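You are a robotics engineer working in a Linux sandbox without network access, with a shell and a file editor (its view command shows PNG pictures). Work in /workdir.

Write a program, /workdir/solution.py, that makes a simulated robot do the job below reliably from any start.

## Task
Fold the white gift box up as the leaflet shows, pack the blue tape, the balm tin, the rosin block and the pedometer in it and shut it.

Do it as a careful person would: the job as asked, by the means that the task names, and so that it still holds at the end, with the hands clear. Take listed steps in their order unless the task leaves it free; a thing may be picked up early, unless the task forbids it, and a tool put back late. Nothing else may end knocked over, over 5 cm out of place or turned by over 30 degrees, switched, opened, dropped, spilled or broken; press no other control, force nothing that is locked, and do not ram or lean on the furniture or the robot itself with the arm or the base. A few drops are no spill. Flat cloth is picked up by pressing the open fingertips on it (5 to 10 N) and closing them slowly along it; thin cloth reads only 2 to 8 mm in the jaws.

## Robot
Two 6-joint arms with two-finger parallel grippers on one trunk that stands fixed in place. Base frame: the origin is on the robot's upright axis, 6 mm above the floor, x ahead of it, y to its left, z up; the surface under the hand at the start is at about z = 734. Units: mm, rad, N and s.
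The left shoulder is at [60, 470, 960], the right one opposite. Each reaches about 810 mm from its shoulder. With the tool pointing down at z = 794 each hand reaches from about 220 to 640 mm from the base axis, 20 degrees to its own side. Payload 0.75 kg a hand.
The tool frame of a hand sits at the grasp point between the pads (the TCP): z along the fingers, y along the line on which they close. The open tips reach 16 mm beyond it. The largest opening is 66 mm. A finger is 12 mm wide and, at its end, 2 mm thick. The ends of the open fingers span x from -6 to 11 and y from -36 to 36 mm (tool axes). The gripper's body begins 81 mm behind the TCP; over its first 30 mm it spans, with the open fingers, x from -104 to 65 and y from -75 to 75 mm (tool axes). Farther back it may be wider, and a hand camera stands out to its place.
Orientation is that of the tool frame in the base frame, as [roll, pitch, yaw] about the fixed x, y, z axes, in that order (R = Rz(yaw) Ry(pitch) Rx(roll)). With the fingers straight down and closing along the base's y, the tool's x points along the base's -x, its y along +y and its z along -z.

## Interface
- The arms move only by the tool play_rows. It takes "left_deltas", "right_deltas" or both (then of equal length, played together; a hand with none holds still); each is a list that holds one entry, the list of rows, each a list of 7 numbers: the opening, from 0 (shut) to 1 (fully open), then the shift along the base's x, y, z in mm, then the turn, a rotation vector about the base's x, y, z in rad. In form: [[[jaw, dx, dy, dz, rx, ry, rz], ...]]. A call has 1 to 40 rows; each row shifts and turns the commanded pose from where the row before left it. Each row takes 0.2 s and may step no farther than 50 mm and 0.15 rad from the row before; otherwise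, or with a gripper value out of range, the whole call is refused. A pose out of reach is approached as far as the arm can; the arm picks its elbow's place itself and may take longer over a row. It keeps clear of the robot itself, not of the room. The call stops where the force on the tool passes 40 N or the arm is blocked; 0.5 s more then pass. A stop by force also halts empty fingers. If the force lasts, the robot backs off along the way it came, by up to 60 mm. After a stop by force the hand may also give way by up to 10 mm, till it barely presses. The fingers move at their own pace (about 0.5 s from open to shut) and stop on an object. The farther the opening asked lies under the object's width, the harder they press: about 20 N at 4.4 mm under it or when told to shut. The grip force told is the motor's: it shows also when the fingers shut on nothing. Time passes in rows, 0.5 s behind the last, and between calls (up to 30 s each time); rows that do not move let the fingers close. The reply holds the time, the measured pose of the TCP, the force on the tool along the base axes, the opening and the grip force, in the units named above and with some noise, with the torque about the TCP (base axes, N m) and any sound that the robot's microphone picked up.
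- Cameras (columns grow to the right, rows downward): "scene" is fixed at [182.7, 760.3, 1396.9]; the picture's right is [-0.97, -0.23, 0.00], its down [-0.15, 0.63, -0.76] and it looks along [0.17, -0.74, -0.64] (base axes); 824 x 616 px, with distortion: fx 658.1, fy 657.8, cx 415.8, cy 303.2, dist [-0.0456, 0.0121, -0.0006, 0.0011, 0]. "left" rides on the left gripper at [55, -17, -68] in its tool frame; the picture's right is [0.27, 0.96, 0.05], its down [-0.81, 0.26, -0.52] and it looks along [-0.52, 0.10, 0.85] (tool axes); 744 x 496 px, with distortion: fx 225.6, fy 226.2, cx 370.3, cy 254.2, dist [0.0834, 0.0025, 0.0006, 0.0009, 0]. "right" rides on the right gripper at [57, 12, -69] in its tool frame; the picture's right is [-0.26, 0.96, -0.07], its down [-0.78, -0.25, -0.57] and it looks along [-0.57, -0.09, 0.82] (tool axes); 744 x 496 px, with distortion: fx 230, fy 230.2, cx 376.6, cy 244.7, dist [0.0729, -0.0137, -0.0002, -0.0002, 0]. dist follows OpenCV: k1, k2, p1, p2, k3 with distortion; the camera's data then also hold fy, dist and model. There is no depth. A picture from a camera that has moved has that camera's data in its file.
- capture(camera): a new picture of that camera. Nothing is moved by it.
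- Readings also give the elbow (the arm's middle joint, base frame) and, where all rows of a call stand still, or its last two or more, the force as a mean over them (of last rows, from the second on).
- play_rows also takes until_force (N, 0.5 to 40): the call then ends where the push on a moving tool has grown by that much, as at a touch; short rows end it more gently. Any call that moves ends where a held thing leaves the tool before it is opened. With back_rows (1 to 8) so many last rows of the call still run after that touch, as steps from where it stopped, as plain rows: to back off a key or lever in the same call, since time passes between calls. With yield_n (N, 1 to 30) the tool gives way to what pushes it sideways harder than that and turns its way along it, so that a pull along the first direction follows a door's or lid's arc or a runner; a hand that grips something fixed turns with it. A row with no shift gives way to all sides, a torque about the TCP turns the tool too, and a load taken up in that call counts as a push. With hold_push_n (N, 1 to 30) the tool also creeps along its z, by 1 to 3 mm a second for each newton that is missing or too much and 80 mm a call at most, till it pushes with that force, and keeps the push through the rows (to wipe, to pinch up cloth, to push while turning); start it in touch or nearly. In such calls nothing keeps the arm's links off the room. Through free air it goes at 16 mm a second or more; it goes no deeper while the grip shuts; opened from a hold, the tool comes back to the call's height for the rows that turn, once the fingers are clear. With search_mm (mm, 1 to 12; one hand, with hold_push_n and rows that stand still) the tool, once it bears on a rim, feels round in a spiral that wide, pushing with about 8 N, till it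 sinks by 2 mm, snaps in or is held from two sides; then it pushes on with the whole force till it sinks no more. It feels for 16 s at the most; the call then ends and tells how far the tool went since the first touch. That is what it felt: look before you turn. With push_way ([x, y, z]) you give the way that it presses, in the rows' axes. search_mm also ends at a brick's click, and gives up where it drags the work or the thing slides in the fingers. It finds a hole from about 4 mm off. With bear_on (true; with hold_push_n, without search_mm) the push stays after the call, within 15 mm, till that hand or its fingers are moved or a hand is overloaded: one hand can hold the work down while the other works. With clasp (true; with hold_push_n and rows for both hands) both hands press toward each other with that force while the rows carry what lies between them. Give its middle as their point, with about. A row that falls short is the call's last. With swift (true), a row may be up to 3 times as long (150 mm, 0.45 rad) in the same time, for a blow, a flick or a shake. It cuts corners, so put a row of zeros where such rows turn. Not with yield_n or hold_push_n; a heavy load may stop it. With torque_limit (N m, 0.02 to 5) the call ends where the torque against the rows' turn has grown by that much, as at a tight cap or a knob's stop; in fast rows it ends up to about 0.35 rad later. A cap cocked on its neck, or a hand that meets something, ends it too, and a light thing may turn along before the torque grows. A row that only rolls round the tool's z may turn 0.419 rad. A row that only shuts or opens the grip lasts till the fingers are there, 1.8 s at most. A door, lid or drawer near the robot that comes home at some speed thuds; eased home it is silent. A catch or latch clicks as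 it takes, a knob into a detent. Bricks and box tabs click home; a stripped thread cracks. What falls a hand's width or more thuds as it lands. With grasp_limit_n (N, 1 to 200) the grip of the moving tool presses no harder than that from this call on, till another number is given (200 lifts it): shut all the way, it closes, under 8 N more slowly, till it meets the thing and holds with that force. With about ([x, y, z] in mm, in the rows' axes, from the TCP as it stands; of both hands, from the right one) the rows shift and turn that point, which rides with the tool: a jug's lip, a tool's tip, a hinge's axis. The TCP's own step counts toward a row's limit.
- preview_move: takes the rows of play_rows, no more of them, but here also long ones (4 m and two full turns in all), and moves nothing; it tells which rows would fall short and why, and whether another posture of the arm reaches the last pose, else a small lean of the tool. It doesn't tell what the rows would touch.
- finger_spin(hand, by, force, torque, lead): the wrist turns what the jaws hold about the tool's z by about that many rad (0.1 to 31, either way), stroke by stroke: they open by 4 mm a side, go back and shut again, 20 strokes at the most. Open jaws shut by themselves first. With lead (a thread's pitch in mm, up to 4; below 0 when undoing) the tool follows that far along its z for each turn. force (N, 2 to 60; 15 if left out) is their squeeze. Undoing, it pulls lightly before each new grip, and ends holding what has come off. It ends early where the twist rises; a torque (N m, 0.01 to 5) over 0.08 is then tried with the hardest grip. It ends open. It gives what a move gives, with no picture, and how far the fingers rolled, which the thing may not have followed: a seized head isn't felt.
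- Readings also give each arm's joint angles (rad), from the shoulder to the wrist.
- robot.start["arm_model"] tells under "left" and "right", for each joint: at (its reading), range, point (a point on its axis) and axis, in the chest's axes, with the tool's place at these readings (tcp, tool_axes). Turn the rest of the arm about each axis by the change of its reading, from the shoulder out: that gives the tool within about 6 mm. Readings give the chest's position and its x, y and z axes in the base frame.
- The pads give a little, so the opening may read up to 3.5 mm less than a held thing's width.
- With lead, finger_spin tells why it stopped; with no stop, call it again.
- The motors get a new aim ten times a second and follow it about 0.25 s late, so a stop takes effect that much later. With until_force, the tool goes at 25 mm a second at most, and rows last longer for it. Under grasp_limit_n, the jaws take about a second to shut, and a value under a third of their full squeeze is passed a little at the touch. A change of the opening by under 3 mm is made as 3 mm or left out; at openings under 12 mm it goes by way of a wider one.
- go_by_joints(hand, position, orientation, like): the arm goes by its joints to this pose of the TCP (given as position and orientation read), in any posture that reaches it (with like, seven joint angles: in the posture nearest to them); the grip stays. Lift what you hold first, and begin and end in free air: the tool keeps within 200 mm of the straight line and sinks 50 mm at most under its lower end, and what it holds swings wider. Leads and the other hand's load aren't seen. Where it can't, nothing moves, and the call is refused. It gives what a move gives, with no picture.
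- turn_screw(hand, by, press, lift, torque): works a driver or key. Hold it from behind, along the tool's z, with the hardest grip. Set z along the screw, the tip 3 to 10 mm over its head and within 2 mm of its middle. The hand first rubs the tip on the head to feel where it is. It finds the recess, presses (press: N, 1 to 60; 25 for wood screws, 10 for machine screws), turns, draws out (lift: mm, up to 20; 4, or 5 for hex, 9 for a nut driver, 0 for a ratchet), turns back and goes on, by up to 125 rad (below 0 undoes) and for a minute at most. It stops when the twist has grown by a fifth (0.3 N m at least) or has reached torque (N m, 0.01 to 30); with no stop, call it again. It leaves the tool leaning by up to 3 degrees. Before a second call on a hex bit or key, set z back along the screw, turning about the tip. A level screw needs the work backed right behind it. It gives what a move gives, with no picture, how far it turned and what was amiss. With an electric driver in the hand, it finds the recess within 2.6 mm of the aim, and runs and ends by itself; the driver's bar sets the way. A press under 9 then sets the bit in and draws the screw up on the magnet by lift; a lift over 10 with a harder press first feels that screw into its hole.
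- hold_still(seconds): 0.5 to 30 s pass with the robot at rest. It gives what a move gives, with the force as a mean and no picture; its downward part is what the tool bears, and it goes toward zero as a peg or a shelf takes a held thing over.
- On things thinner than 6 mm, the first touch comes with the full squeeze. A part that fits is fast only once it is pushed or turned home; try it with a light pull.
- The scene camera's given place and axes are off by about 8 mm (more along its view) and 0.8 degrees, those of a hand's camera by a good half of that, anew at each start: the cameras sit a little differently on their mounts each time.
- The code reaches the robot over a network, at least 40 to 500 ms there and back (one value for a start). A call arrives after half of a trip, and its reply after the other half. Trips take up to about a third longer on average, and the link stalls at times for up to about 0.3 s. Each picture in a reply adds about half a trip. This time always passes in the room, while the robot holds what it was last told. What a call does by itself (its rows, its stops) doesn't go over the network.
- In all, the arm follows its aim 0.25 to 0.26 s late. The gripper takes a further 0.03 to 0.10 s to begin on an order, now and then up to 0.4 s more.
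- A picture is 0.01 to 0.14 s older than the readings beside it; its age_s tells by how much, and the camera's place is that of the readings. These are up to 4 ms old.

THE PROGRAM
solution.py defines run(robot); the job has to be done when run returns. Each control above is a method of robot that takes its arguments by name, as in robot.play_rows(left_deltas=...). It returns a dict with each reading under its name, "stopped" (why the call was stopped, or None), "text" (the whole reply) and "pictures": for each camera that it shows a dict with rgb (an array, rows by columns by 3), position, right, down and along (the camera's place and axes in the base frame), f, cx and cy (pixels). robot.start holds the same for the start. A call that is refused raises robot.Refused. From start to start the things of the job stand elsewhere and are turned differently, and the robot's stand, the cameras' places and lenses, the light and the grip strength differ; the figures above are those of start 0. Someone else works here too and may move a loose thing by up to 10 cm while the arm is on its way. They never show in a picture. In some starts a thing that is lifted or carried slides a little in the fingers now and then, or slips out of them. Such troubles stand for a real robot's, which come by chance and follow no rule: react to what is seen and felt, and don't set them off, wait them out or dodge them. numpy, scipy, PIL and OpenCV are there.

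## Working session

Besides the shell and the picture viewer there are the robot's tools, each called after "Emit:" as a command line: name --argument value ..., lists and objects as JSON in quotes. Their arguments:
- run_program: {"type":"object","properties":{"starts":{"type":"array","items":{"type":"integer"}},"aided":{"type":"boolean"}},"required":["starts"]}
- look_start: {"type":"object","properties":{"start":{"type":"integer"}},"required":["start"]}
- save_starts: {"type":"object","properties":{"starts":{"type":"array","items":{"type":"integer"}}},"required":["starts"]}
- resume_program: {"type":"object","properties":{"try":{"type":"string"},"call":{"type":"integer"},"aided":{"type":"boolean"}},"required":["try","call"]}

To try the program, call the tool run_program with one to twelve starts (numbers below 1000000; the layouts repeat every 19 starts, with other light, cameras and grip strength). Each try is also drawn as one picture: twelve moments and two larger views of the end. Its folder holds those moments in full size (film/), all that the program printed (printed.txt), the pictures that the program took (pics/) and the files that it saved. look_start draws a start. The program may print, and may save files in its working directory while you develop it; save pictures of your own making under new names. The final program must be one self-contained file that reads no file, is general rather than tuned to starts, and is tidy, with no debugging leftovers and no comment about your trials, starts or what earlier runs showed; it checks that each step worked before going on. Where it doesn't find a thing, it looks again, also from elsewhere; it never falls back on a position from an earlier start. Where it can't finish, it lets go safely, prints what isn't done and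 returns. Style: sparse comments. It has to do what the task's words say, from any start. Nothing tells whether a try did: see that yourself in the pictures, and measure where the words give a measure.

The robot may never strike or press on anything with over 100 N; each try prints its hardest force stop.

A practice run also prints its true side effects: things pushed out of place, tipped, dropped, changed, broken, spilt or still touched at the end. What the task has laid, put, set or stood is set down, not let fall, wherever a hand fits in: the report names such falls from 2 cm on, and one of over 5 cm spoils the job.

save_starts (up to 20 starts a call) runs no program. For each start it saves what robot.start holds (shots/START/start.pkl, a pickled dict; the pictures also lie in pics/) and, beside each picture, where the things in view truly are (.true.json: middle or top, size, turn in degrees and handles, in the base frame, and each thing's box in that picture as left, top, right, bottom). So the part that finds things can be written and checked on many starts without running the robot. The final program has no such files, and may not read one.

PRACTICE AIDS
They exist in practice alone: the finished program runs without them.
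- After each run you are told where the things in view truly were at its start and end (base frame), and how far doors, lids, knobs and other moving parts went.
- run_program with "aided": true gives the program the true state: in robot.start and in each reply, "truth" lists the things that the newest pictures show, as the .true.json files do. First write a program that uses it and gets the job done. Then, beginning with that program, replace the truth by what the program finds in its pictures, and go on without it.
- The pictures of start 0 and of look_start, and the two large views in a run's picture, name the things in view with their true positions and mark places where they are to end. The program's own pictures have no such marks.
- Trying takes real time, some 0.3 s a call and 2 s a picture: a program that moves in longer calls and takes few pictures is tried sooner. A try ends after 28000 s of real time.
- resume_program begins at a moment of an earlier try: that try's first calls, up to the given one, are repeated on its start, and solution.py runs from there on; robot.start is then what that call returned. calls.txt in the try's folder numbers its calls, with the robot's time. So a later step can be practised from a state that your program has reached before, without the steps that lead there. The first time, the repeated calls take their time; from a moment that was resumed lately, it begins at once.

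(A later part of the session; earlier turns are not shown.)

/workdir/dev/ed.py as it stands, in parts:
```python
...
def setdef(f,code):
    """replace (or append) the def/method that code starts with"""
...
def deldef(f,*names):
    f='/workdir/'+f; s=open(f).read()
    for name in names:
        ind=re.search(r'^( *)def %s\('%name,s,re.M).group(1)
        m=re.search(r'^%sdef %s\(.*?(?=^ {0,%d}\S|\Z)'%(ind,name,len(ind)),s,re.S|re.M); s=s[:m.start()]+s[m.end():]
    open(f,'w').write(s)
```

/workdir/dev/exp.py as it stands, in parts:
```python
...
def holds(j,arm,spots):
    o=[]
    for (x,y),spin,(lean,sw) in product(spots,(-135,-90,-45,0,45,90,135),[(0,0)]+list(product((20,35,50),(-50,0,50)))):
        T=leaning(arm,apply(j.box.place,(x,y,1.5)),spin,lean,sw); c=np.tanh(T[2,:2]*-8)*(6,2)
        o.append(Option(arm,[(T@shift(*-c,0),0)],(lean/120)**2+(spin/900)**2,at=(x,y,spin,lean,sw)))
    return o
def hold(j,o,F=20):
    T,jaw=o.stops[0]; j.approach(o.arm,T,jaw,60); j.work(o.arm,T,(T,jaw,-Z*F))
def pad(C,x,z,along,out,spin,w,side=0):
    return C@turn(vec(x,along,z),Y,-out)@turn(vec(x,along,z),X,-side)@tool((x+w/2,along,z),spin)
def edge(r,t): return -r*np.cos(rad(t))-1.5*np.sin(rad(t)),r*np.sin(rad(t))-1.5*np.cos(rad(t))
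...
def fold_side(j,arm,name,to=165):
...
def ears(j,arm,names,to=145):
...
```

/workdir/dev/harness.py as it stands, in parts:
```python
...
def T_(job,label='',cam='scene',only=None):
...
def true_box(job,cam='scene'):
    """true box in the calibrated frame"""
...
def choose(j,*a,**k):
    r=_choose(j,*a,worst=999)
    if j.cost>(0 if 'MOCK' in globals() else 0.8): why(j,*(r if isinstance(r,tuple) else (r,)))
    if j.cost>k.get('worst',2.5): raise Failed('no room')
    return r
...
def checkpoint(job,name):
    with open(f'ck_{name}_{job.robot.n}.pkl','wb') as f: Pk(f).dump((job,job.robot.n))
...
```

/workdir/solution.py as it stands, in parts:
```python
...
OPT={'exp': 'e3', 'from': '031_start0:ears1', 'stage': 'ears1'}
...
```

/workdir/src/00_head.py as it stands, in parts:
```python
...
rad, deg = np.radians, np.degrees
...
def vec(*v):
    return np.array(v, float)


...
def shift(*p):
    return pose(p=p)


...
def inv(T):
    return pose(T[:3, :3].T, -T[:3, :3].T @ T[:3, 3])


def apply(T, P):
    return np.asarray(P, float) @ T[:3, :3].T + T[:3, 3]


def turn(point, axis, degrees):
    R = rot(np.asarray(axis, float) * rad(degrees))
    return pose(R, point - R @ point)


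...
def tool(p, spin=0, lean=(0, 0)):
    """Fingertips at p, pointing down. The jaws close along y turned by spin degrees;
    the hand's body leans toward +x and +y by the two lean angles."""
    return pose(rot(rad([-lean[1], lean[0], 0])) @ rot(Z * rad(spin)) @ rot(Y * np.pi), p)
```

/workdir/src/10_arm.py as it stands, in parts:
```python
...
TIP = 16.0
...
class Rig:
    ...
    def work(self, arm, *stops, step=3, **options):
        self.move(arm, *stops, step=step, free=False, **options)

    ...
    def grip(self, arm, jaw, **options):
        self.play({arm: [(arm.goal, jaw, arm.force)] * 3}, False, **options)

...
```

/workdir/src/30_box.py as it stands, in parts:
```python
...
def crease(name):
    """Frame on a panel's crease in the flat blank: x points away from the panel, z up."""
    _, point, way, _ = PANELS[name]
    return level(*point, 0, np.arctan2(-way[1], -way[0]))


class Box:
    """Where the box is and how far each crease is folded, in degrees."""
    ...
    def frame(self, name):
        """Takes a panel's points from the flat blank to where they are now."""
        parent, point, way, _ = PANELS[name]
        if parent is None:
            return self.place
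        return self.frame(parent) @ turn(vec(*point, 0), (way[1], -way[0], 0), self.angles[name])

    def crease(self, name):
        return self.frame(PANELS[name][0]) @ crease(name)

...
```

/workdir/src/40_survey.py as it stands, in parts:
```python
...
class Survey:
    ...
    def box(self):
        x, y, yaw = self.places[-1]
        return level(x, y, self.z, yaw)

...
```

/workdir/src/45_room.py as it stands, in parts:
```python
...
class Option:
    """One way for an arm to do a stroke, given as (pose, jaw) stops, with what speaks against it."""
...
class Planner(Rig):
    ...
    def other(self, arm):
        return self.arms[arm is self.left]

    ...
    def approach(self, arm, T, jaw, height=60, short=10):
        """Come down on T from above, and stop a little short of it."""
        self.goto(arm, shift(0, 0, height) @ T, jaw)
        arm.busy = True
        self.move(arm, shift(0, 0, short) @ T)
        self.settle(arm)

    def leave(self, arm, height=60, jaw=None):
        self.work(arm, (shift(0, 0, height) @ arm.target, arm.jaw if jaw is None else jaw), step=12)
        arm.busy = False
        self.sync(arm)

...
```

```bash
cd /workdir && cat dev/exp.py dev/harness.py dev/build.py dev/mock.py dev/p dev/ed.py
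```

```text
def leaning(arm,p,spin,lean,swing=0):
    """tool at p, leaning toward the shoulder turned by swing"""
    d=arm.shoulder-p; a=np.arctan2(d[1],d[0])
    return level(*p,a+rad(swing))@tool((0,0,0),180+spin-swing,(lean,0))
def holds(j,arm,spots):
    o=[]
    for (x,y),spin,(lean,sw) in product(spots,(-135,-90,-45,0,45,90,135),[(0,0)]+list(product((20,35,50),(-50,0,50)))):
        T=leaning(arm,apply(j.box.place,(x,y,1.5)),spin,lean,sw); c=np.tanh(T[2,:2]*-8)*(6,2)
        o.append(Option(arm,[(T@shift(*-c,0),0)],(lean/120)**2+(spin/900)**2,at=(x,y,spin,lean,sw)))
    return o
def hold(j,o,F=20):
    T,jaw=o.stops[0]; j.approach(o.arm,T,jaw,60); j.work(o.arm,T,(T,jaw,-Z*F))
def pad(C,x,z,along,out,spin,w,side=0):
    return C@turn(vec(x,along,z),Y,-out)@turn(vec(x,along,z),X,-side)@tool((x+w/2,along,z),spin)
def edge(r,t): return -r*np.cos(rad(t))-1.5*np.sin(rad(t)),r*np.sin(rad(t))-1.5*np.cos(rad(t))
def lever(j,arm,name,G=5,to=36):
    b=true_box(j); s=1 if name[0]=='r' else -1; opp=('left side','right side')[s<0]; th=b.angles[opp]
    C=b.crease(name)@pose(rot(Z*np.pi)); inw=C[:3,0]; e=vec(*edge(48.1,th))-(163,0); r=norm(e); t0=deg(np.arctan2(e[1]+1.5,-e[0]))
    o=[Option(arm,[(pad(C,*edge(r,t),0,6,sp,66,sd),66) for t in (t0,t0+to/2,t0+to)],(sd/60)**2,al=0,sp=sp,k=sd) for sd in ((0,-15,15,-25,25) if th>8 else (0,)) for sp in (90,-90)]
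    w,h=j.choose(o,holds(j,j.other(arm),[(s*89,0)]))
    hold(j,h); C=true_box(j).crease(name)@pose(rot(Z*np.pi))
    P=lambda x,z,wd=66: pad(C,x,z,w.al,6,w.sp,wd,w.k)
    T=P(e[0]-4,-1.5); j.approach(arm,T,66); j.work(arm,T,(T,66,-Z*4)); T=P(e[0],-1.5,58)
    j.work(arm,(T,30,-Z*3+inw*5),step=30,grasp_limit_n=G); j.grip(arm,30)
    for ts in ((1,3,6,10,15,20,26,to),(25,18)):
        j.work(arm,*[(P(*(edge(r,t+t0)-vec(0,e[1]+1.5)),58),30,inw*5+Z*2) for t in ts],step=3); o=T_(j,ts[-1],arm.name)
        if 0<arm.width<32 and 'MOCK' not in globals(): break
    j.work(arm,(shift(*(-inw*8))@arm.target,66),grasp_limit_n=200); j.leave(arm,40); j.leave(h.arm); j.box.angles[name]=12; T_(j,'rest',arm.name)
def fold_side(j,arm,name,to=165):
    b=true_box(j); s=1 if name[0]=='r' else -1; th=b.angles[name]; C=b.crease(name); inw=C[:3,0]
    def P(t,al,sp,side,back=0):
        x,z=edge(48.1,t); out=np.interp(t,(0,60,90),(12,12,0))
        if t<=90: dz=min(z+1,10); return pad(C,x+dz*np.tan(rad(out))-back,z-dz,al,out,sp,50,side)
        return pad(C,*edge(38.1,t),al,0,sp,50,side)
    o=[Option(arm,[(P(t,-al,sp,-side),50) for t in (th,60,100,150)],(al/150)**2+(side/100)**2,k=(-al,sp,-side)) for al in (0,25) for sp in (90,-90) for side in (0,15,30,40)]
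    w,h=j.choose(o,holds(j,j.other(arm),product((0,-20*s),(-20*s,-40*s))))
    hold(j,h); C=true_box(j).crease(name)
    j.approach(arm,P(th,*w.k,6),50); j.work(arm,P(th,*w.k,6))
    for ts in ((th,25,35,45,60,75,90,105,120,135,145,152,160),):
        j.work(arm,*[(P(t,*w.k),50,(inw*max(np.sin(rad(t)),t<90)+Z*np.cos(rad(t))*0.6)*6) for t in ts]); T_(j,ts[-1],arm.name)
    j.robot.hold_still(seconds=10); T_(j,'dwell',arm.name)
    j.work(arm,*[P(t,*w.k) for t in (140,120,100,80,70)],step=6); j.leave(arm); j.leave(h.arm); j.box.angles[name]=82; T_(j,'rest',arm.name)
def e3(j):
    L,R=j.arms
    steps=dict(side1=lambda:fold_side(j,R,'left side'),side2=lambda:fold_side(j,L,'right side'),ears1=lambda:ears(j,R,('left front ear','right front ear')),
      front=lambda:lift(j,R,'front',100.7,[(0,0),(0,30)],50),rolled=lambda:roll(j,R))
    ks=list(steps)
    for k in ks[ks.index(OPT['stage'])+1 if OPT['stage'] in ks else 0:]: steps[k](); checkpoint(j,k)


def drag2(j,x,y,yaw,F=7):
    L,R=j.arms; b=true_box(j); D=level(x,y,b.place[2,3],rad(yaw))@inv(b.place); o=[]
    for arm,spots in ((L,[(0,160),(0,220)]),(R,[(0,-160),(-40,-110)])):
        o.append(holds(j,arm,spots))
        for k in o[-1]: T=k.stops[0][0]; k.stops.append((pose(T[:3,:3],apply(D,T[:3,3])),0))
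    pair=j.choose(*o)
    for k in pair: hold(j,k,F)
    n=max(gap(k.stops[0][0],k.stops[1][0])[0] for k in pair)//5+1
    j.play({k.arm:k.arm.line([(blend(k.stops[0][0],k.stops[1][0],t),0,-Z*F+0.45*F*unit(k.stops[1][0][:3,3]-k.stops[0][0][:3,3])) for t in np.arange(n+1)/n],8) for k in pair},False)
    T_(j,'drag')
    for k in pair: j.work(k.arm,k.arm.target); j.leave(k.arm)
    j.box.place=D@b.place; true_box(j)


def postures(leans=(20,35,50)):
    return [(sp,l,sw) for sp,(l,sw) in product((-135,-90,-45,0,45,90,135),[(0,0)]+list(product(leans,(-50,0,50))))]


def ears(j,arm,names,to=145):
    b=true_box(j)
    for name in names:
        s=1 if name[0]=='r' else -1; f=-1 if 'front' in name else 1
        def P(t,k):
            e=rad(t); r=48; x,y=s*(82.5+1.5*np.cos(e)-r*np.sin(e)),f*(83+r*np.cos(e)+7*np.sin(e))
            return j.box.place@tool((x,y,11),k[0],(s*k[2],f*k[1]))@shift(0,18*s*np.sign(k[0]),0),36
        o=[Option(arm,[P(t,k) for t in (-20,30,90,to)],((k[1]-25)/50)**2,k=k) for k in product((90,-90),(25,35,45),(4,))]
        w,h=j.choose(o,holds(j,j.other(arm),[(0,0),(0,-f*40)])); hold(j,h,18); true_box(j)
        j.approach(arm,P(j.box.angles[name]-18,w.k)[0],36,55,0)
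        for ts in ((-10,0,15),(30,45),(60,75,90),(105,120,135,to)):
            j.work(arm,*[P(t,w.k) for t in ts],step=4); T_(j,ts[-1],arm.name)
        j.robot.hold_still(seconds=5)
        j.work(arm,*[P(t,w.k) for t in (120,95,70,60)],step=8); j.leave(arm); j.leave(h.arm); j.box.angles[name]=80; T_(j,'rest')


def lift(j,arm,name,r,spots,to,G=7):
    C=true_box(j).crease(name); inw=C[:3,0]
    o=[Option(arm,[(pad(C,*edge(r,t),0,8+t*0.3,sp,66),66) for t in (0,to/2,to)],k=sp) for sp in (90,-90)]
    w,h=j.choose(o,holds(j,j.other(arm),spots)); hold(j,h,9); C=true_box(j).crease(name)
    P=lambda t,back=0,wd=56: pad(C@shift(-back,0,0),*edge(r,t),0,8+t*0.3,w.k,wd)
    T=P(0,5,66); j.approach(arm,T,66); j.work(arm,T,(T,66,-Z*7))
    H=shift(*-inw*7)@h.arm.target; j.work(h.arm,(H,0,-Z*9-inw*6)); j.work(h.arm,(H,0,-Z*18-inw*5)); C=C@shift(-5,0,0)
    j.grip(arm,24,grasp_limit_n=G); T_(j,'pre',arm.name)
    for t in (0.5,2,4,7,11): j.work(arm,(P(t,0,50),24,inw*8+Z*t/5),step=1); T_(j,t,arm.name,only='FTI')
    j.work(arm,*[(P(t),24,inw*4+Z*2) for t in np.linspace(15,to,9)],step=3); T_(j,name,arm.name)
    j.work(arm,*[(P(t),24,inw*4) for t in (to*0.75,to*0.55)],step=5)
    j.work(arm,(shift(*(-inw*8))@arm.target,66),grasp_limit_n=200); j.leave(arm,40); j.leave(h.arm); j.box.angles[name]=to*0.45; T_(j,'rest')


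def roll(j,arm):
    b=true_box(j); th=b.angles['front']; assert th>12
    def P(t,k,deep=35):
        u=max(t-90,0); m=Box(inv(crease('front'))); m.angles.update(front=min(t,90),top=u/2,inner=u/2)
        x,_,z=apply(m.frame('inner'),(0,-141.5-deep,-2.5)); lam=np.interp(t,(0,90,150,180,225,270),(45,45,38,28,6,0)); w=max(0,(x+2)/np.cos(rad(lam)))*(u>0)
        return j.box.crease('front')@turn(vec(x,0,z),Y,-lam)@turn(vec(x,0,z),X,-k[1])@tool((x-w/2,0,z),k[0]),w
    o=[Option(arm,[P(t,k) for t in (th-8,60,90,120,150,180,225,270)],(k[1]/70)**2,k=k) for k in product((90,-90),(0,-12,12,-24,24))]
    w,h=j.choose(o,holds(j,j.other(arm),[(0,0),(0,30),(0,60)])); hold(j,h); true_box(j)
    j.approach(arm,P(th-8,w.k,58)[0],0,60,0)
    for ts in ((th-8,40,55,70,80,90),(110,130,150),(165,180),(195,210),(225,240),(250,260,270)):
        j.work(arm,*[P(t,w.k) for t in ts]); T_(j,ts[-1],arm.name)
    j.grip(arm,0); T_(j,'squeeze',arm.name); j.grip(arm,30); j.leave(arm,70); j.leave(h.arm); T_(j,'rest')


def e4(j):
    previews(j); L,R=j.arms; arm=L; name='left back ear'; s=-1; f=1; true_box(j)
    def P(t,k):
        e=rad(t); r=45; x,y=s*(82.5+1.5*np.cos(e)-r*np.sin(e)),f*(83+r*np.cos(e)+7*np.sin(e))
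        return j.box.place@tool((x,y,11),k[0],(s*k[2],f*k[1]))@shift(0,18*s*np.sign(k[0]),0),36
    o=[Option(arm,[P(t,k) for t in (-20,30,90,110)],((k[1]-25)/50)**2,k=k) for k in product((90,-90),(25,35,45),(4,))]
    s=1; name='right back ear'
    o=[Option(arm,[P(t,k) for t in (-20,30,90,110)],((k[1]-25)/50)**2,k=k) for k in product((90,-90),(25,35,45),(4,))]
    w,h=j.choose(o,holds(j,R,[(0,0),(0,-f*40)])); hold(j,h,18); true_box(j)
    j.approach(arm,P(j.box.angles[name]-18,w.k)[0],36,55,0); j.work(arm,*[P(t,w.k) for t in (-10,10,30)],step=4)
    for d in (0,1,4):
        j.work(arm,*[P(t,w.k) for t in (50,70,90,105)],step=6)
        for _ in range(d): j.robot.hold_still(seconds=30)
        a=true_state(j,'left').get('Rb'); j.work(arm,*[P(t,w.k) for t in (90,70,50,30)],step=8); b=true_state(j,'left').get('Rb'); j.robot.hold_still(seconds=20); o=true_state(j,'left'); print(d*30,a,b,o.get('Rb'),o.get('Rs'))
    j.leave(arm); j.leave(R)
    lift(j,R,'front',100.7,[(0,0),(0,30)],50); checkpoint(j,'front')


def previews(j):
    L,R=j.arms; rng=np.random.default_rng(0); D=[]
    j.park(R)
    for p,k,jaw in (((340,40,860),(0,0,0),66),((330,20,850),(60,45,-50),0),((360,30,870),(-90,20,0),66)):
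        j.goto(L,leaning(L,vec(*p),*k),jaw)
        for i in range(70):
            q=vec(*p)+rng.uniform((-90,-60,-90),(90,60,100))
            if i>55: q=rng.uniform((120,-250,750),(230,50,800))
            T=leaning(R,q,rng.uniform(-120,120),rng.uniform(0,55),rng.uniform(-80,80)); A=R.aim; rows=[]; Ts=[blend(A,T,t) for t in np.r_[np.arange(1,11)*0.05,0.5+np.arange(1,31)/60]]
            rows=[R.row(t,66) for t in Ts]; R.aim=A
            try: D.append((L.ik(L.aim),L.q,jaw,Ts,j.robot.preview_move(right_deltas=[rows])['text']))
            except Exception as e: print(e)
    pickle.dump(D,open('prev.pkl','wb')); j.park(L)

import pickle, base64, zlib, io, traceback, time
np.set_printoptions(precision=1,suppress=True,linewidth=200)
SHORT={'left side':'Ls','right side':'Rs','left front ear':'Lf','right front ear':'Rf','left back ear':'Lb','right back ear':'Rb','front wall':'F','wall top':'T','inner wall':'I','back wall':'B','lid':'lid','left lid wing':'Lw','right lid wing':'Rw','lid flap':'flap'}
JOB=[]; LOG=[]; SEEN={}
class Spy:
    def __init__(s,robot): s.r=robot; s.start=robot.start; s.Refused=robot.Refused; s.n=0; s.last=robot.start; s.move=robot.start; s.keys=set(robot.start)|{'taken'}; s.pics=[]
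    def __getattr__(s,k):
        f=getattr(s.r,k)
        def g(**kw):
            s.n+=1; r=s.last=f(**kw)
            if 't' in r: s.move=r
            if k=='play_rows' and JOB:
                for a in JOB[0].arms: a.read(r); LOG.append((s.n,a.name,a.ik(a.aim),a.q,r[a.name+'_wrist_force'],r[a.name+'_torque'],a.way,r['stopped'],a.name+'_deltas' in kw))
            for l in r['text'].splitlines():
                if k not in ('preview_move','capture') and l.split(':')[0] not in s.keys and 'allow a turn' not in l and 'stops so far' not in l and '_mean ' not in l: print('   [',s.n,l[:400],']')
            return r
        return g
class Pk(pickle.Pickler):
    def persistent_id(s,o):
        if isinstance(o,Spy): return 'spy'
        if isinstance(o,type) and o.__module__==Spy.__module__: return o.__name__
def true_state(job,cam='scene',reply=None):
    r=reply or job.robot.capture(camera=cam); o={}
    for t in r.get('truth',[]):
        n=t['name'][15:]
        if n in SHORT: o[SHORT[n]]=t['now']
        elif t['name']=='white gift box': o['box']=t['centre']+[t['yaw'],t['tilt']]
    return o
def T_(job,label='',cam='scene',only=None):
    o=true_state(job,cam); m=job.robot.move
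    s=' '.join(f'{k}={v:.0f}' for k,v in o.items() if k!='box' and (abs(v-SEEN.get(k,0))>1.2 or k in (only or '')) and not SEEN.update({k:v}))
    hs=''; f=lambda v:','.join(f'{x:.0f}' for x in v)
    for a in job.arms:
        p=apply(inv(job.box.place),a.at[:3,3])
        if p[2]<200 and cam in ('scene',a.name): hs+=f" {a.name[0]}({f(p[:2])},{p[2]:.1f})e({f(p-apply(inv(job.box.place),a.target[:3,3]))})w{a.width:.0f}g{m[a.name+'_finger_force']:.0f}F({f(a.push@job.box.place[:3,:3])}){norm(m[a.name+'_wrist_force']):.0f}"
    print(f'#{job.robot.n} {label}: {s} B({f(o.get("box",[]))}){hs}'); return o


LONG={'front wall':'front','wall top':'top','inner wall':'inner','back wall':'back','left lid wing':'left wing','right lid wing':'right wing','lid flap':'flap'}
def true_box(job,cam='scene'):
    """true box in the calibrated frame"""
    if not hasattr(job,'tb'): job.tb=job.box; job.gauge=None
    if 'MOCK' in globals(): return job.box
    r=job.robot.capture(camera=cam); b=Box(np.eye(4),job.box.angles); got=[]
    for t in r['truth']:
        n=t['name'][15:]; n=LONG.get(n,n) if t['name']!='white gift box' else 'floor'
        if n in PANELS: b.angles[n]=t.get('now',0); got.append((n,t['centre']))
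    def mid(n):
        o=np.array(PANELS[n][3]); return np.r_[(o.min(0)+o.max(0))/2,0]-Y*1.5*(n=='inner')
    P=np.array([apply(b.frame(n),mid(n)) for n,_ in got]); Q=np.array([c for _,c in got]); p,q=P-P.mean(0),Q-Q.mean(0)
    R=rot(Z*np.arctan2(np.cross(p,q)[:,2].sum(),(p*q)[:,:2].sum())); T=pose(R,Q.mean(0)-R@P.mean(0)); T[2,3]=0
    if job.gauge is None: job.gauge=job.box.place@inv(T)
    b.place=job.gauge@T; job.tb=b; job.box=b; return b
_choose=Planner.choose
def choose(j,*a,**k):
    r=_choose(j,*a,worst=999)
    if j.cost>(0 if 'MOCK' in globals() else 0.8): why(j,*(r if isinstance(r,tuple) else (r,)))
    if j.cost>k.get('worst',2.5): raise Failed('no room')
    return r
Planner.choose=choose
def checkpoint(job,name):
    with open(f'ck_{name}_{job.robot.n}.pkl','wb') as f: Pk(f).dump((job,job.robot.n))
def run(robot):
    spy=Spy(robot)
    if STATE:
        class Up(pickle.Unpickler):
            def persistent_load(s,k): return spy if k=='spy' else globals()[k]
        job,spy.n=Up(io.BytesIO(zlib.decompress(base64.b64decode(STATE)))).load()
        if isinstance(job.box,np.ndarray): job.adopt_survey(); job.things=np.zeros((0,4))
        for a in job.arms: a.force=np.r_[getattr(a,'force',FREE),FREE][:6]
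    else: job=Job(spy)
    steps=list(Job.STEPS); JOB.append(job)
    if STATE: steps=steps[steps.index(OPT['stage'])+1:] if OPT['stage'] in steps else []
    if 'to' in OPT: steps=steps[:steps.index(OPT['to'])+1] if OPT['to'] in steps else []
    try:
        for s in steps:
            getattr(job,s)(); checkpoint(job,s)
        if 'exp' in OPT: globals()[OPT['exp']](job)
    except Exception as e:
        print('File "'+' > '.join(f'{t.name}:{t.lineno}' for t in traceback.extract_tb(e.__traceback__)[1:]),repr(e)[:80])
    pickle.dump(LOG,open('servo.pkl','wb'))
def why(j,*os):
    s=f'cost {j.cost:.2f}'
    for o in os:
        m=np.minimum(o.q-o.arm.limits[:,0],o.arm.limits[:,1]-o.q).min(0)
        s+=f' | {o.arm.name[0]} j{m.argmin()} {m.min():.2f} q3 {abs(o.q[:,3]).max():.1f} room {j.room(o.balls):.0f} {getattr(o,"k",getattr(o,"at",""))}'
    if len(os)>1: s+=f' | apart {clearance(os[0].balls,os[1].balls):.0f}'
    print(s)
import sys, glob, base64, zlib, os
a=sys.argv[1:]
src=''.join(open(f).read() for f in sorted(glob.glob('/workdir/src/*.py')))
if a[:1]!=['final']:
    o=dict(x.split('=') for x in a); st='None'
    if 'from' in o:
        run,stage=o['from'].split(':'); f=glob.glob(f'/workdir/runs/{run}/ck_{stage}_[0-9]*.pkl')[0]
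        st=repr(base64.b64encode(zlib.compress(open(f,'rb').read()))); print('resume',f'runs/{run}','call',f.split('_')[-1][:-4]); o['stage']=stage
    src+=f'\nSTATE={st}\nOPT={o!r}\n'+open('/workdir/dev/harness.py').read()
    if 'exp' in o: src+=open('/workdir/dev/exp.py').read()
compile(src,'solution.py','exec')
open('/workdir/solution.py','w').write(src)
"""dry run of solution.py on a purely kinematic robot"""
import runpy, pickle, numpy as np, os, sys, gc, io, contextlib
from scipy.spatial.transform import Rotation as Rot
os.makedirs('/workdir/tmp/mock',exist_ok=True); os.chdir('/workdir/tmp/mock')
G={'__name__':'sol'}; exec(compile(open('/workdir/solution.py').read(),'/workdir/solution.py','exec'),G)
class Robot:
    Refused=RuntimeError
    start=pickle.load(open(f'/workdir/shots/{sys.argv[1] if len(sys.argv)>1 else 0}/start.pkl','rb')); job=None
    def rep(s,**k):
        s.job=s.job or [o for o in gc.get_objects() if isinstance(o,G['Job'])][0]; r=dict(s.start)
        for a in s.job.arms:
            T=a.fk(a.goal)@G['shift'](0,0,-16); r[a.name+'_position']=T[:3,3].tolist(); r[a.name+'_orientation']=Rot.from_matrix(T[:3,:3]).as_euler('xyz').tolist(); r[a.name+'_width']=a.jaw
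        return r
    preview_move=play_rows=go_by_joints=capture=hold_still=rep
G['MOCK']=True; G['checkpoint']=lambda *a:None
o=io.StringIO()
with contextlib.redirect_stdout(o): G['run'](Robot())
t=o.getvalue(); print('mock:','\n'.join(l for l in t.splitlines() if l[:1]!='#')[-900:])
#!/usr/bin/env bash
cd /workdir/dev && (echo "from ed import *"; cat) | python3 -
def sub(f,*pairs):
    f='/workdir/'+f; s=open(f).read()
    for a,b in zip(pairs[::2],pairs[1::2]):
        assert s.count(a)==1,(f,a,s.count(a)); s=s.replace(a,b)
    open(f,'w').write(s)
import re
def setdef(f,code):
    """replace (or append) the def/method that code starts with"""
    f='/workdir/'+f; s=open(f).read(); code=code.strip('\n')
    ind=re.match(r' *',code).group()
    for part in re.split(r'\n+(?=%sdef )'%ind,code):
        name=re.match(r' *def (\w+)',part).group(1); sep='\n\n' if ind else '\n\n\n'
        m=re.search(r'^%sdef %s\(.*?(?=^ {0,%d}\S|\Z)'%(ind,name,len(ind)),s,re.S|re.M)
        s=s[:m.start()]+part+sep+s[m.end():] if m else s.rstrip('\n')+sep+part+'\n\n'
    open(f,'w').write(s)
def deldef(f,*names):
    f='/workdir/'+f; s=open(f).read()
    for name in names:
        ind=re.search(r'^( *)def %s\('%name,s,re.M).group(1)
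        m=re.search(r'^%sdef %s\(.*?(?=^ {0,%d}\S|\Z)'%(ind,name,len(ind)),s,re.S|re.M); s=s[:m.start()]+s[m.end():]
    open(f,'w').write(s)
```

```bash
cd /workdir && ls runs | tail -12; cat runs/037_start0/printed.txt | cut -c1-260; ls runs/037_start0 runs/037_start0/pics runs/037_start0/film; cat tmp/crop.py
```

```text
026_start0
027_start0
028_start0
029_start0
030_start0
031_start0
032_start0
033_start0
034_start0
035_start0
036_start0
037_start0
#250 pre: Rs=76 Ls=69 Lf=85 Rf=86 Lb=-10 Rb=-13 B(380,89,735,8,0) r(1,-173,0.3)e(1,-14,-3)w39g6F(-2,10,-9)19
#252 0.5: I=-0 T=-0 F=0 B(381,93,735,9,0) r(6,-171,1.6)e(6,-4,-1)w37g5F(-3,10,2)15
#254 2: I=-0 T=-0 F=0 B(381,93,735,9,0) r(7,-172,1.6)e(7,-4,-4)w36g6F(-4,9,5)15
#256 4: I=-0 T=-0 F=2 B(381,93,735,9,0) r(7,-172,5.5)e(7,-5,-4)w35g6F(-6,10,6)17
#258 7: I=4 T=4 F=3 B(381,93,735,10,0) r(8,-171,14.5)e(8,-4,-1)w34g5F(-6,10,4)16
#260 11: I=9 T=10 F=3 B(381,94,735,10,0) r(8,-169,23.7)e(8,-3,1)w33g6F(-5,10,3)10
#262 front: T=3 F=0 I=-2 B(381,94,735,10,0) r(0,-127,91.4)e(0,4,4)w24g0F(-0,2,1)8
#269 rest:  B(381,94,735,10,0) l(2,24,61.7)e(0,0,0)w0g16F(0,0,0)9 r(-1,-164,91.8)e(0,0,0)w66g0F(0,0,0)10
File "e3:945 > <lambda>:943 > roll:997 AssertionError()
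runs/037_start0:
calls.txt
ck_front_269.pkl
film
film.png
pics
printed.txt
servo.pkl
solution.py

runs/037_start0/film:
00_551s.png
01_552s.png
02_552s.png
03_552s.png
04_562s.png
05_562s.png
06_593s.png
07_593s.png
08_623s.png
09_624s.png
10_624s.png
11_624s.png

runs/037_start0/pics:
285_scene.json
285_scene.png
286_scene.json
286_scene.png
291_scene.json
291_scene.png
301_right.json
301_right.png
303_right.json
303_right.png
306_right.json
306_right.png
308_right.json
308_right.png
310_right.json
310_right.png
312_right.json
312_right.png
314_right.json
314_right.png
321_scene.json
321_scene.png
322_scene.json
322_scene.png
import cv2, numpy as np, sys
out=sys.argv[1]; cols=int(sys.argv[2]); sc=float(sys.argv[3]); x0,y0,x1,y1=map(int,sys.argv[4].split(',')); fs=sys.argv[5:]
o=[]
for f in fs:
    c=cv2.resize(cv2.imread(f)[y0:y1,x0:x1],None,fx=sc,fy=sc,interpolation=cv2.INTER_CUBIC if sc>1 else cv2.INTER_AREA)
    c=(255*(c/255.)**0.7).astype(np.uint8)
    cv2.putText(c,f.split('/')[-1][:-4],(3,15),0,0.5,(0,0,255),1); o.append(c)
while len(o)%cols: o.append(o[0]*0)
cv2.imwrite(out,np.vstack([np.hstack(o[i:i+cols]) for i in range(0,len(o),cols)]))
```

View /workdir/start0/pics/000_scene.png

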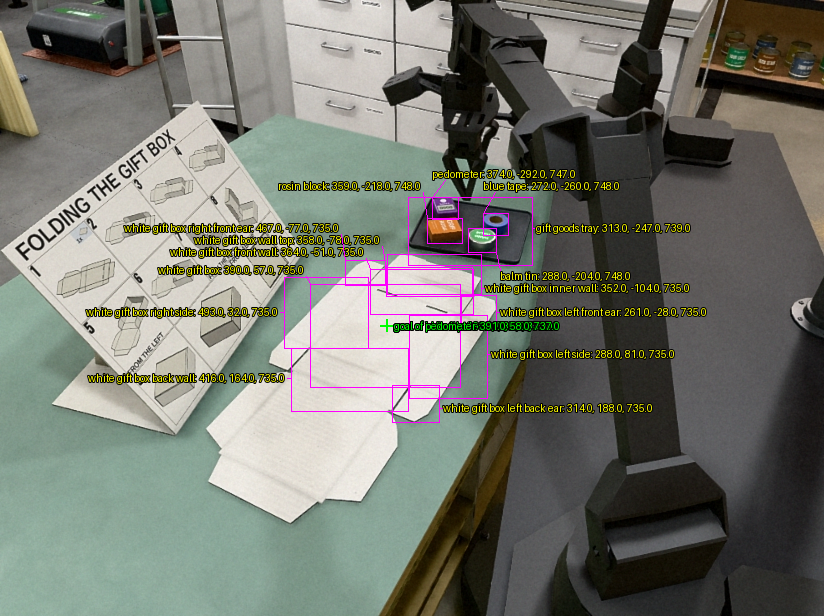

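```bash
cd /workdir && python3 tmp/crop.py tmp/a.png 2 0.9 0,0,744,496 runs/037_start0/pics/303_right.png runs/037_start0/pics/312_right.png; python3 tmp/crop.py tmp/b.png 2 1.8 180,180,560,520 runs/037_start0/pics/285_scene.png runs/037_start0/pics/322_scene.png
```

```text
(no output)
```

View /workdir/tmp/a.png

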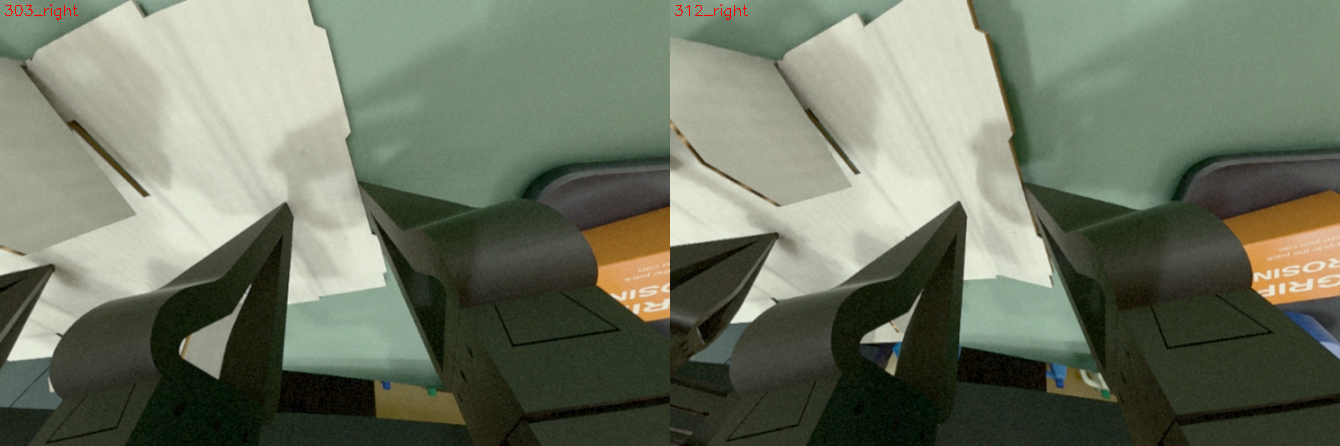

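View /workdir/tmp/b.png

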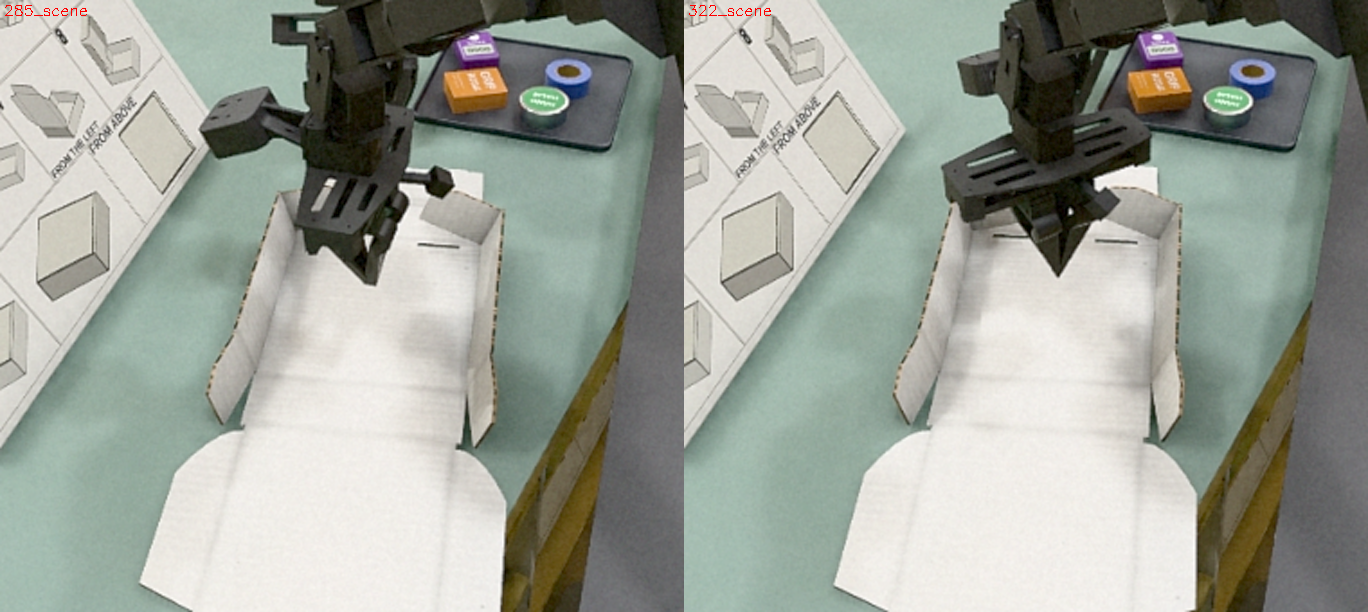

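```bash
cd /workdir && dev/p <<'EOF'
deldef('dev/exp.py','previews','e4')
setdef('dev/exp.py','''
def nudge(j,arm,name,to=96):
    b=true_box(j); s=1 if name[0]=='r' else -1; th=b.angles[name]; C=b.crease(name); inw=C[:3,0]
    P=lambda t,al,sp,side: pad(C,edge(48.1,t)[0],34,al,0,sp,40,side)
    o=[Option(arm,[(P(t,-al,sp,-side),40) for t in (th-15,to)],(al/150)**2+(side/100)**2,k=(-al,sp,-side)) for al in (0,25) for sp in (90,-90) for side in (0,15,30,40)]
    w,h=j.choose(o,holds(j,j.other(arm),product((0,-20*s),(-20*s,-40*s))))
    hold(j,h); C=true_box(j).crease(name)
    j.approach(arm,P(th-15,*w.k),40,40,0); j.work(arm,(P(to,*w.k),40,inw*3)); j.robot.hold_still(seconds=5); T_(j,'nudge',arm.name)
    j.work(arm,P(70,*w.k)); j.leave(arm,40); j.leave(h.arm); j.box.angles[name]=85; T_(j,'rest',arm.name)
def front(j,arm,G=6):
    C=true_box(j).crease('front'); inw=C[:3,0]
    def P(t,sp,wd=56,back=0):
        x,z=edge(49.3,t); out=np.interp(t,(0,30,60,90),(8,15,12,0)); dz=np.interp(t,(15,45,90),(0,10,20))
        return pad(C,x-51.4+dz*np.tan(rad(out))-back,z-dz,0,out,sp,wd)
    def Q(f,sp): return pad(C,-51.4*np.cos(rad(f)),29+51.4*np.sin(rad(f)),0,0,sp,0)
    o=[Option(arm,[(P(0,sp),66),(P(45,sp),56),(Q(0,sp),0),(Q(45,sp),0),(Q(85,sp),0)],k=sp) for sp in (90,-90)]
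    w,h=j.choose(o,holds(j,j.other(arm),[(0,0),(0,30),(0,50)])); hold(j,h,9); C=true_box(j).crease('front')
    T=P(0,w.k,66,5); j.approach(arm,T,66); j.work(arm,T,(T,66,-Z*7))
    H=shift(*-inw*7)@h.arm.target; j.work(h.arm,(H,0,-Z*9-inw*6)); j.work(h.arm,(H,0,-Z*18-inw*5)); C=C@shift(-3,0,0)
    j.grip(arm,24,grasp_limit_n=G); T_(j,'pre',arm.name)
    j.work(arm,*[(P(t,w.k,50),24,inw*6+Z*t/8) for t in (1,4,8,15)],step=1.5); T_(j,15,arm.name)
    j.work(arm,*[(P(t,w.k,24),24,inw*2) for t in (30,45,60,75,90)]); T_(j,90,arm.name)
    C=true_box(j).crease('front')
    j.work(arm,(Q(0,w.k),0),grasp_limit_n=200); j.grip(arm,0); T_(j,'pinch',arm.name)
    for fs in ((10,20,30,45),(60,75,85)):
        j.work(arm,*[(Q(f,w.k),0,(inw*np.sin(rad(f))+Z*np.cos(rad(f)))*5) for f in fs]); T_(j,fs[-1],arm.name)
    j.robot.hold_still(seconds=6)
    j.work(arm,Q(65,w.k),Q(50,w.k)); j.grip(arm,40); j.leave(arm,50); j.leave(h.arm); j.box.angles.update(front=45,top=20,inner=20); T_(j,'rest')
def roll(j,arm):
    b=true_box(j); th=b.angles['front']; assert th>25
    def P(t,k,deep=35):
        u=max(t-30,60); m=Box(inv(crease('front'))); m.angles.update(front=90,top=u/2,inner=u/2)
        x,_,z=apply(m.frame('inner'),(0,-141.5-deep,-2.5)); lam=np.interp(u,(60,90,135,180),(42,30,8,0)); w=max(0,(x+2)/np.cos(rad(lam)))
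        d=vec(*edge(42,min(t,90)))-edge(42,90); x+=d[0]; z+=d[1]
        return j.box.crease('front')@turn(vec(x,0,z),Y,-lam)@turn(vec(x,0,z),X,-k[1])@tool((x-w/2,0,z),k[0]),w
    o=[Option(arm,[P(t,k) for t in (th-15,60,90,120,165,210)],(k[1]/70)**2,k=k) for k in product((90,-90),(0,-12,12,-24,24))]
    w,h=j.choose(o,holds(j,j.other(arm),[(0,0),(0,30),(0,60)])); hold(j,h); inw=true_box(j).crease('front')[:3,0]
    T,jaw=P(th-10,w.k); j.approach(arm,shift(*-inw*45)@T,jaw,90,0)
    for ts in ((th-10,55,70,80,90),(105,120),(135,150),(165,180),(190,200,210)):
        j.work(arm,*[P(t,w.k)+(inw*4,) for t in ts]); T_(j,ts[-1],arm.name)
    j.grip(arm,0); T_(j,'squeeze',arm.name); j.grip(arm,30); j.leave(arm,70); j.leave(h.arm); T_(j,'rest')
def e3(j):
    L,R=j.arms
    steps=dict(side1=lambda:fold_side(j,R,'left side'),side2=lambda:fold_side(j,L,'right side'),ears1=lambda:ears(j,R,('left front ear','right front ear')),
      nudged=lambda:(nudge(j,R,'left side'),nudge(j,L,'right side')),front=lambda:front(j,R),rolled=lambda:roll(j,R))
    ks=list(steps)
    for k in ks[ks.index(OPT['stage'])+1 if OPT['stage'] in ks else 0:]:
        steps[k](); checkpoint(j,k)
        if k==OPT.get('end'): break
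''')
EOF
python3 dev/build.py exp=e3 from=031_start0:ears1 && python3 dev/mock.py
```

```text
resume runs/031_start0 call 234
mock: cost 0.08 | r j1 0.26 q3 0.2 room 27 (-25, 90, -15) | l j4 0.43 q3 0.6 room 73 (0, 40, 0, 20, -50) | apart 20
cost 0.08 | l j1 0.37 q3 0.0 room 122 (-25, 90, 0) | r j1 0.24 q3 0.0 room 75 (-20, -40, -135, 20, 0) | apart 18
cost 0.25 | r j1 0.09 q3 1.1 room 64 (-90, 0) | l j4 0.40 q3 0.6 room 73 (0, 60, 0, 20, -50) | apart 32
```

Emit:
resume_program --try "runs/031_start0" --call 234 --aided true

```text
start 0: the program ran to its end; ended at 721 s after 70 calls; force stops 0; side effects: none; picture: runs/038_start0/film.png
truly, at the start (base frame, mm): white gift box middle [390.0, 57.0, 735.0], turned -14.0 degrees; blue tape middle [272.0, -260.0, 748.0], turned 16.0 degrees; white gift box inside top [391.0, 58.0, 737.0], turned -14.0 degrees; balm tin middle [288.0, -204.0, 748.0], turned -5.0 degrees; rosin block middle [359.0, -218.0, 748.0], turned 115.0 degrees; pedometer middle [374.0, -292.0, 747.0], turned 23.0 degrees; white gift box left front ear middle [261.0, -28.0, 735.0], turned to -0.0 degrees (shut 90.0, open 0.0); white gift box front wall middle [364.0, -51.0, 735.0], turned to -0.0 degrees (shut 90.0, open 0.0); white gift box left side middle [288.0, 81.0, 735.0], turned to 0.0 degrees (shut 90.0, open 0.0); white gift box wall top middle [358.0, -78.0, 735.0], turned to -0.0 degrees (shut 90.0, open 0.0); white gift box inner wall middle [352.0, -104.0, 735.0], turned to 0.0 degrees (shut 90.0, open 0.0); gift goods tray middle [313.0, -247.0, 739.0], turned -92.0 degrees; white gift box right front ear middle [467.0, -77.0, 735.0], turned to -0.0 degrees (shut 90.0, open 0.0); white gift box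 left back ear middle [314.0, 188.0, 735.0], turned to 0.0 degrees (shut 90.0, open 0.0); white gift box right side middle [493.0, 32.0, 735.0], turned to 0.0 degrees (shut 90.0, open 0.0); white gift box back wall middle [416.0, 164.0, 735.0], turned to -0.0 degrees (shut 90.0, open 0.0)
truly, at the end (base frame, mm): white gift box middle [372.0, 88.0, 735.0], turned 10.0 degrees; blue tape middle [272.0, -260.0, 748.0], turned 16.0 degrees; white gift box inside top [371.0, 89.0, 737.0], turned 10.0 degrees; balm tin middle [288.0, -204.0, 748.0], turned -5.0 degrees; rosin block middle [359.0, -218.0, 748.0], turned 115.0 degrees; pedometer middle [374.0, -292.0, 747.0], turned 23.0 degrees; white gift box back wall middle [353.0, 197.0, 735.0], turned to 0.0 degrees (shut 90.0, open 0.0); white gift box left side middle [287.0, 73.0, 759.0], turned to 79.4 degrees (shut 90.0, open 0.0); white gift box right side middle [453.0, 102.0, 759.0], turned to 87.4 degrees (shut 90.0, open 0.0); white gift box left back ear middle [264.0, 180.0, 758.0], turned to -10.1 degrees (shut 90.0, open 0.0); white gift box right back ear middle [440.0, 211.0, 759.0], turned to -13.2 degrees (shut 90.0, open 0.0); white gift box left front ear middle [330.0, -7.0, 764.0], turned to 85.1 degrees (shut 90.0, open 0.0); white gift box right front ear middle [439.0, 13.0, 760.0], turned to 86.4 degrees (shut 90.0, open 0.0); white gift box front wall middle [391.0, -22.0, 735.0], turned to 0.0 degrees (shut 90.0, open 0.0); white gift box wall top middle [395.0, -49.0, 735.0], turned to 0.8 degrees (shut 90.0, open 0.0); white gift box inner wall middle [400.0, -75.0, 736.0], turned to 1.0 degrees (shut 90.0, open 0.0)
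truly, parts that move: white gift box left front ear turns from 90 (shut) to 0 (open) degrees: -0 at the start, -0 to 85.3 on the way, 85.1 at the end; white gift box front wall turns from 90 (shut) to 0 (open) degrees: -0 at the start, -0 to 3.4 on the way, 0 at the end; white gift box left side turns from 90 (shut) to 0 (open) degrees: 0 at the start, 0 to 92 on the way, 79.4 at the end; white gift box wall top turns from 90 (shut) to 0 (open) degrees: -0 at the start, -0.1 to 3.5 on the way, 0.8 at the end; white gift box inner wall turns from 90 (shut) to 0 (open) degrees: 0 at the start, 0 to 3.1 on the way, 1 at the end; white gift box right front ear turns from 90 (shut) to 0 (open) degrees: -0 at the start, -0 to 86.5 on the way, 86.4 at the end; white gift box left back ear turns from 90 (shut) to 0 (open) degrees: 0 at the start, -10.2 to 0 on the way, -10.1 at the end; white gift box right side turns from 90 (shut) to 0 (open) degrees: 0 at the start, 0 to 92 on the way, 87.4 at the end
#244 nudge: Ls=92 Lf=85 Rs=76 Lb=-10 Rb=-13 Rf=86 B(377,97,735,8,0) r(-61,-23,34.0)e(-3,2,0)w41g3F(3,-1,1)26
#250 rest: Ls=80 B(375,99,735,8,0) r(-79,-25,72.6)e(0,0,0)w40g0F(0,0,0)9
#262 nudge: Rs=92 B(371,96,735,8,0) l(60,27,34.3)e(2,2,0)w41g3F(-4,-1,-0)24
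#268 rest: Rs=88 B(368,90,735,8,0) l(80,26,74.0)e(0,0,0)w40g0F(0,0,0)8
#283 pre:  B(371,85,735,9,0) r(0,-170,0.4)e(0,-11,-3)w41g4F(-2,8,-8)18
#285 15: I=3 T=4 F=3 B(372,87,735,10,0) r(6,-168,14.2)e(6,-3,-2)w41g6F(-4,9,4)16
#287 90: T=1 F=0 I=1 B(372,87,735,10,0) r(1,-128,31.0)e(1,3,2)w25g0F(0,-1,-0)21
#291 pinch:  B(372,87,735,10,0) r(0,-139,28.3)e(0,-1,-1)w0g14F(0,-0,1)24
#293 45:  B(372,87,735,10,0) r(2,-115,72.4)e(2,8,7)w0g14F(-0,-1,1)21
#295 85:  B(372,87,735,10,0) r(1,-83,84.7)e(1,8,5)w0g14F(0,-0,-1)26
#303 rest:  B(372,88,735,10,0) l(-1,47,63.7)e(0,0,0)w0g16F(0,0,0)8 r(1,-120,118.8)e(0,0,0)w40g0F(0,0,-0)8
File "e3:946 > <lambda>:943 > roll:999 AssertionError()
```

```bash
cd /workdir
dev/p <<'EOF'
deldef('dev/exp.py','lift','front')
setdef('dev/exp.py','''
def tipup(j,arm,name,spots,grips,to):
    def P(t,k):
        g,sp,l0,l1,lx=k; C=j.box.crease(name); M=C@turn(vec(0,0,0),Y,-t)@inv(C)@j.box.place
        return j.box.place@tool(apply(inv(j.box.place)@M,g),sp,(lx,l0+(l1-l0)*t/to))
    true_box(j); o=[Option(arm,[(P(t,k),30) for t in (0,to/2,to)],abs(k[2]-k[3]-30)/300,k=k) for k in grips]
    w,h=j.choose(o,holds(j,j.other(arm),spots)); hold(j,h); true_box(j)
    j.approach(arm,P(0,w.k),30,50,0); j.grip(arm,0); T_(j,'pinch',arm.name)
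    for ts in ((5,10,20),(30,40,to)):
        j.work(arm,*[(P(t,w.k),0,Z*2) for t in ts],step=6); T_(j,ts[-1],h.arm.name)
    j.robot.hold_still(seconds=8); j.work(arm,P(to*0.75,w.k),P(to*0.55,w.k),step=6); j.leave(h.arm,70)
    j.work(arm,P(to*0.25,w.k),P(0,w.k),step=6); j.grip(arm,30); j.leave(arm,50); j.box.angles[name]=to*0.55; T_(j,'rest')
def roll(j,arm):
    b=true_box(j); th=b.angles['front']; assert th>12
    def P(t,k,deep=35):
        u=max(t-90,0); m=Box(inv(crease('front'))); m.angles.update(front=min(t,90),top=u/2,inner=u/2)
        x,_,z=apply(m.frame('inner'),(0,-141.5-deep,-2.5)); lam=np.interp(t,(0,90,150,180,225,270),(45,45,38,28,6,0)); w=max(0,(x+2)/np.cos(rad(lam)))*(u>0)
        return j.box.crease('front')@turn(vec(x,0,z),Y,-lam)@turn(vec(x,0,z),X,-k[1])@tool((x-w/2,0,z),k[0]),w
    o=[Option(arm,[P(t,k) for t in (th-8,60,90,120,150,180,225,270)],(k[1]/70)**2,k=k) for k in product((90,-90),(0,-12,12,-24,24))]
    w,h=j.choose(o,holds(j,j.other(arm),[(0,0),(0,30),(0,60)])); hold(j,h); inw=true_box(j).crease('front')[:3,0]
    j.approach(arm,P(th-8,w.k,58)[0],0,60,0)
    for ts in ((th-8,40,55),(70,80,90),(110,130,150),(165,180),(195,210),(225,240),(250,260,270)):
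        j.work(arm,*[P(t,w.k,28)+(inw*3,) for t in ts]); T_(j,ts[-1],arm.name)
    j.grip(arm,0); T_(j,'squeeze',arm.name); j.grip(arm,30); j.leave(arm,70); j.leave(h.arm); T_(j,'rest')
''')
sub('dev/exp.py',"front=lambda:front(j,R)","front=lambda:tipup(j,L,'front',[(0,-103)],list(product([(82.5,y,25) for y in (20,50)],(90,-90),(0,20),(0,-15),(0,))),45)")
EOF
python3 dev/build.py exp=e3 from=038_start0:nudged && python3 dev/mock.py
```

```text
resume runs/038_start0 call 268
mock: cost 0.04 | l j1 0.40 q3 0.5 room 101 ((82.5, 50, 25), 90, 20, 0, 0) | r j1 0.15 q3 0.0 room 89 (0, -103, -45, 0, 0) | apart 27
cost 0.20 | r j1 0.10 q3 1.3 room 46 (-90, 0) | l j4 0.39 q3 0.6 room 73 (0, 60, 0, 20, -50) | apart 28
```

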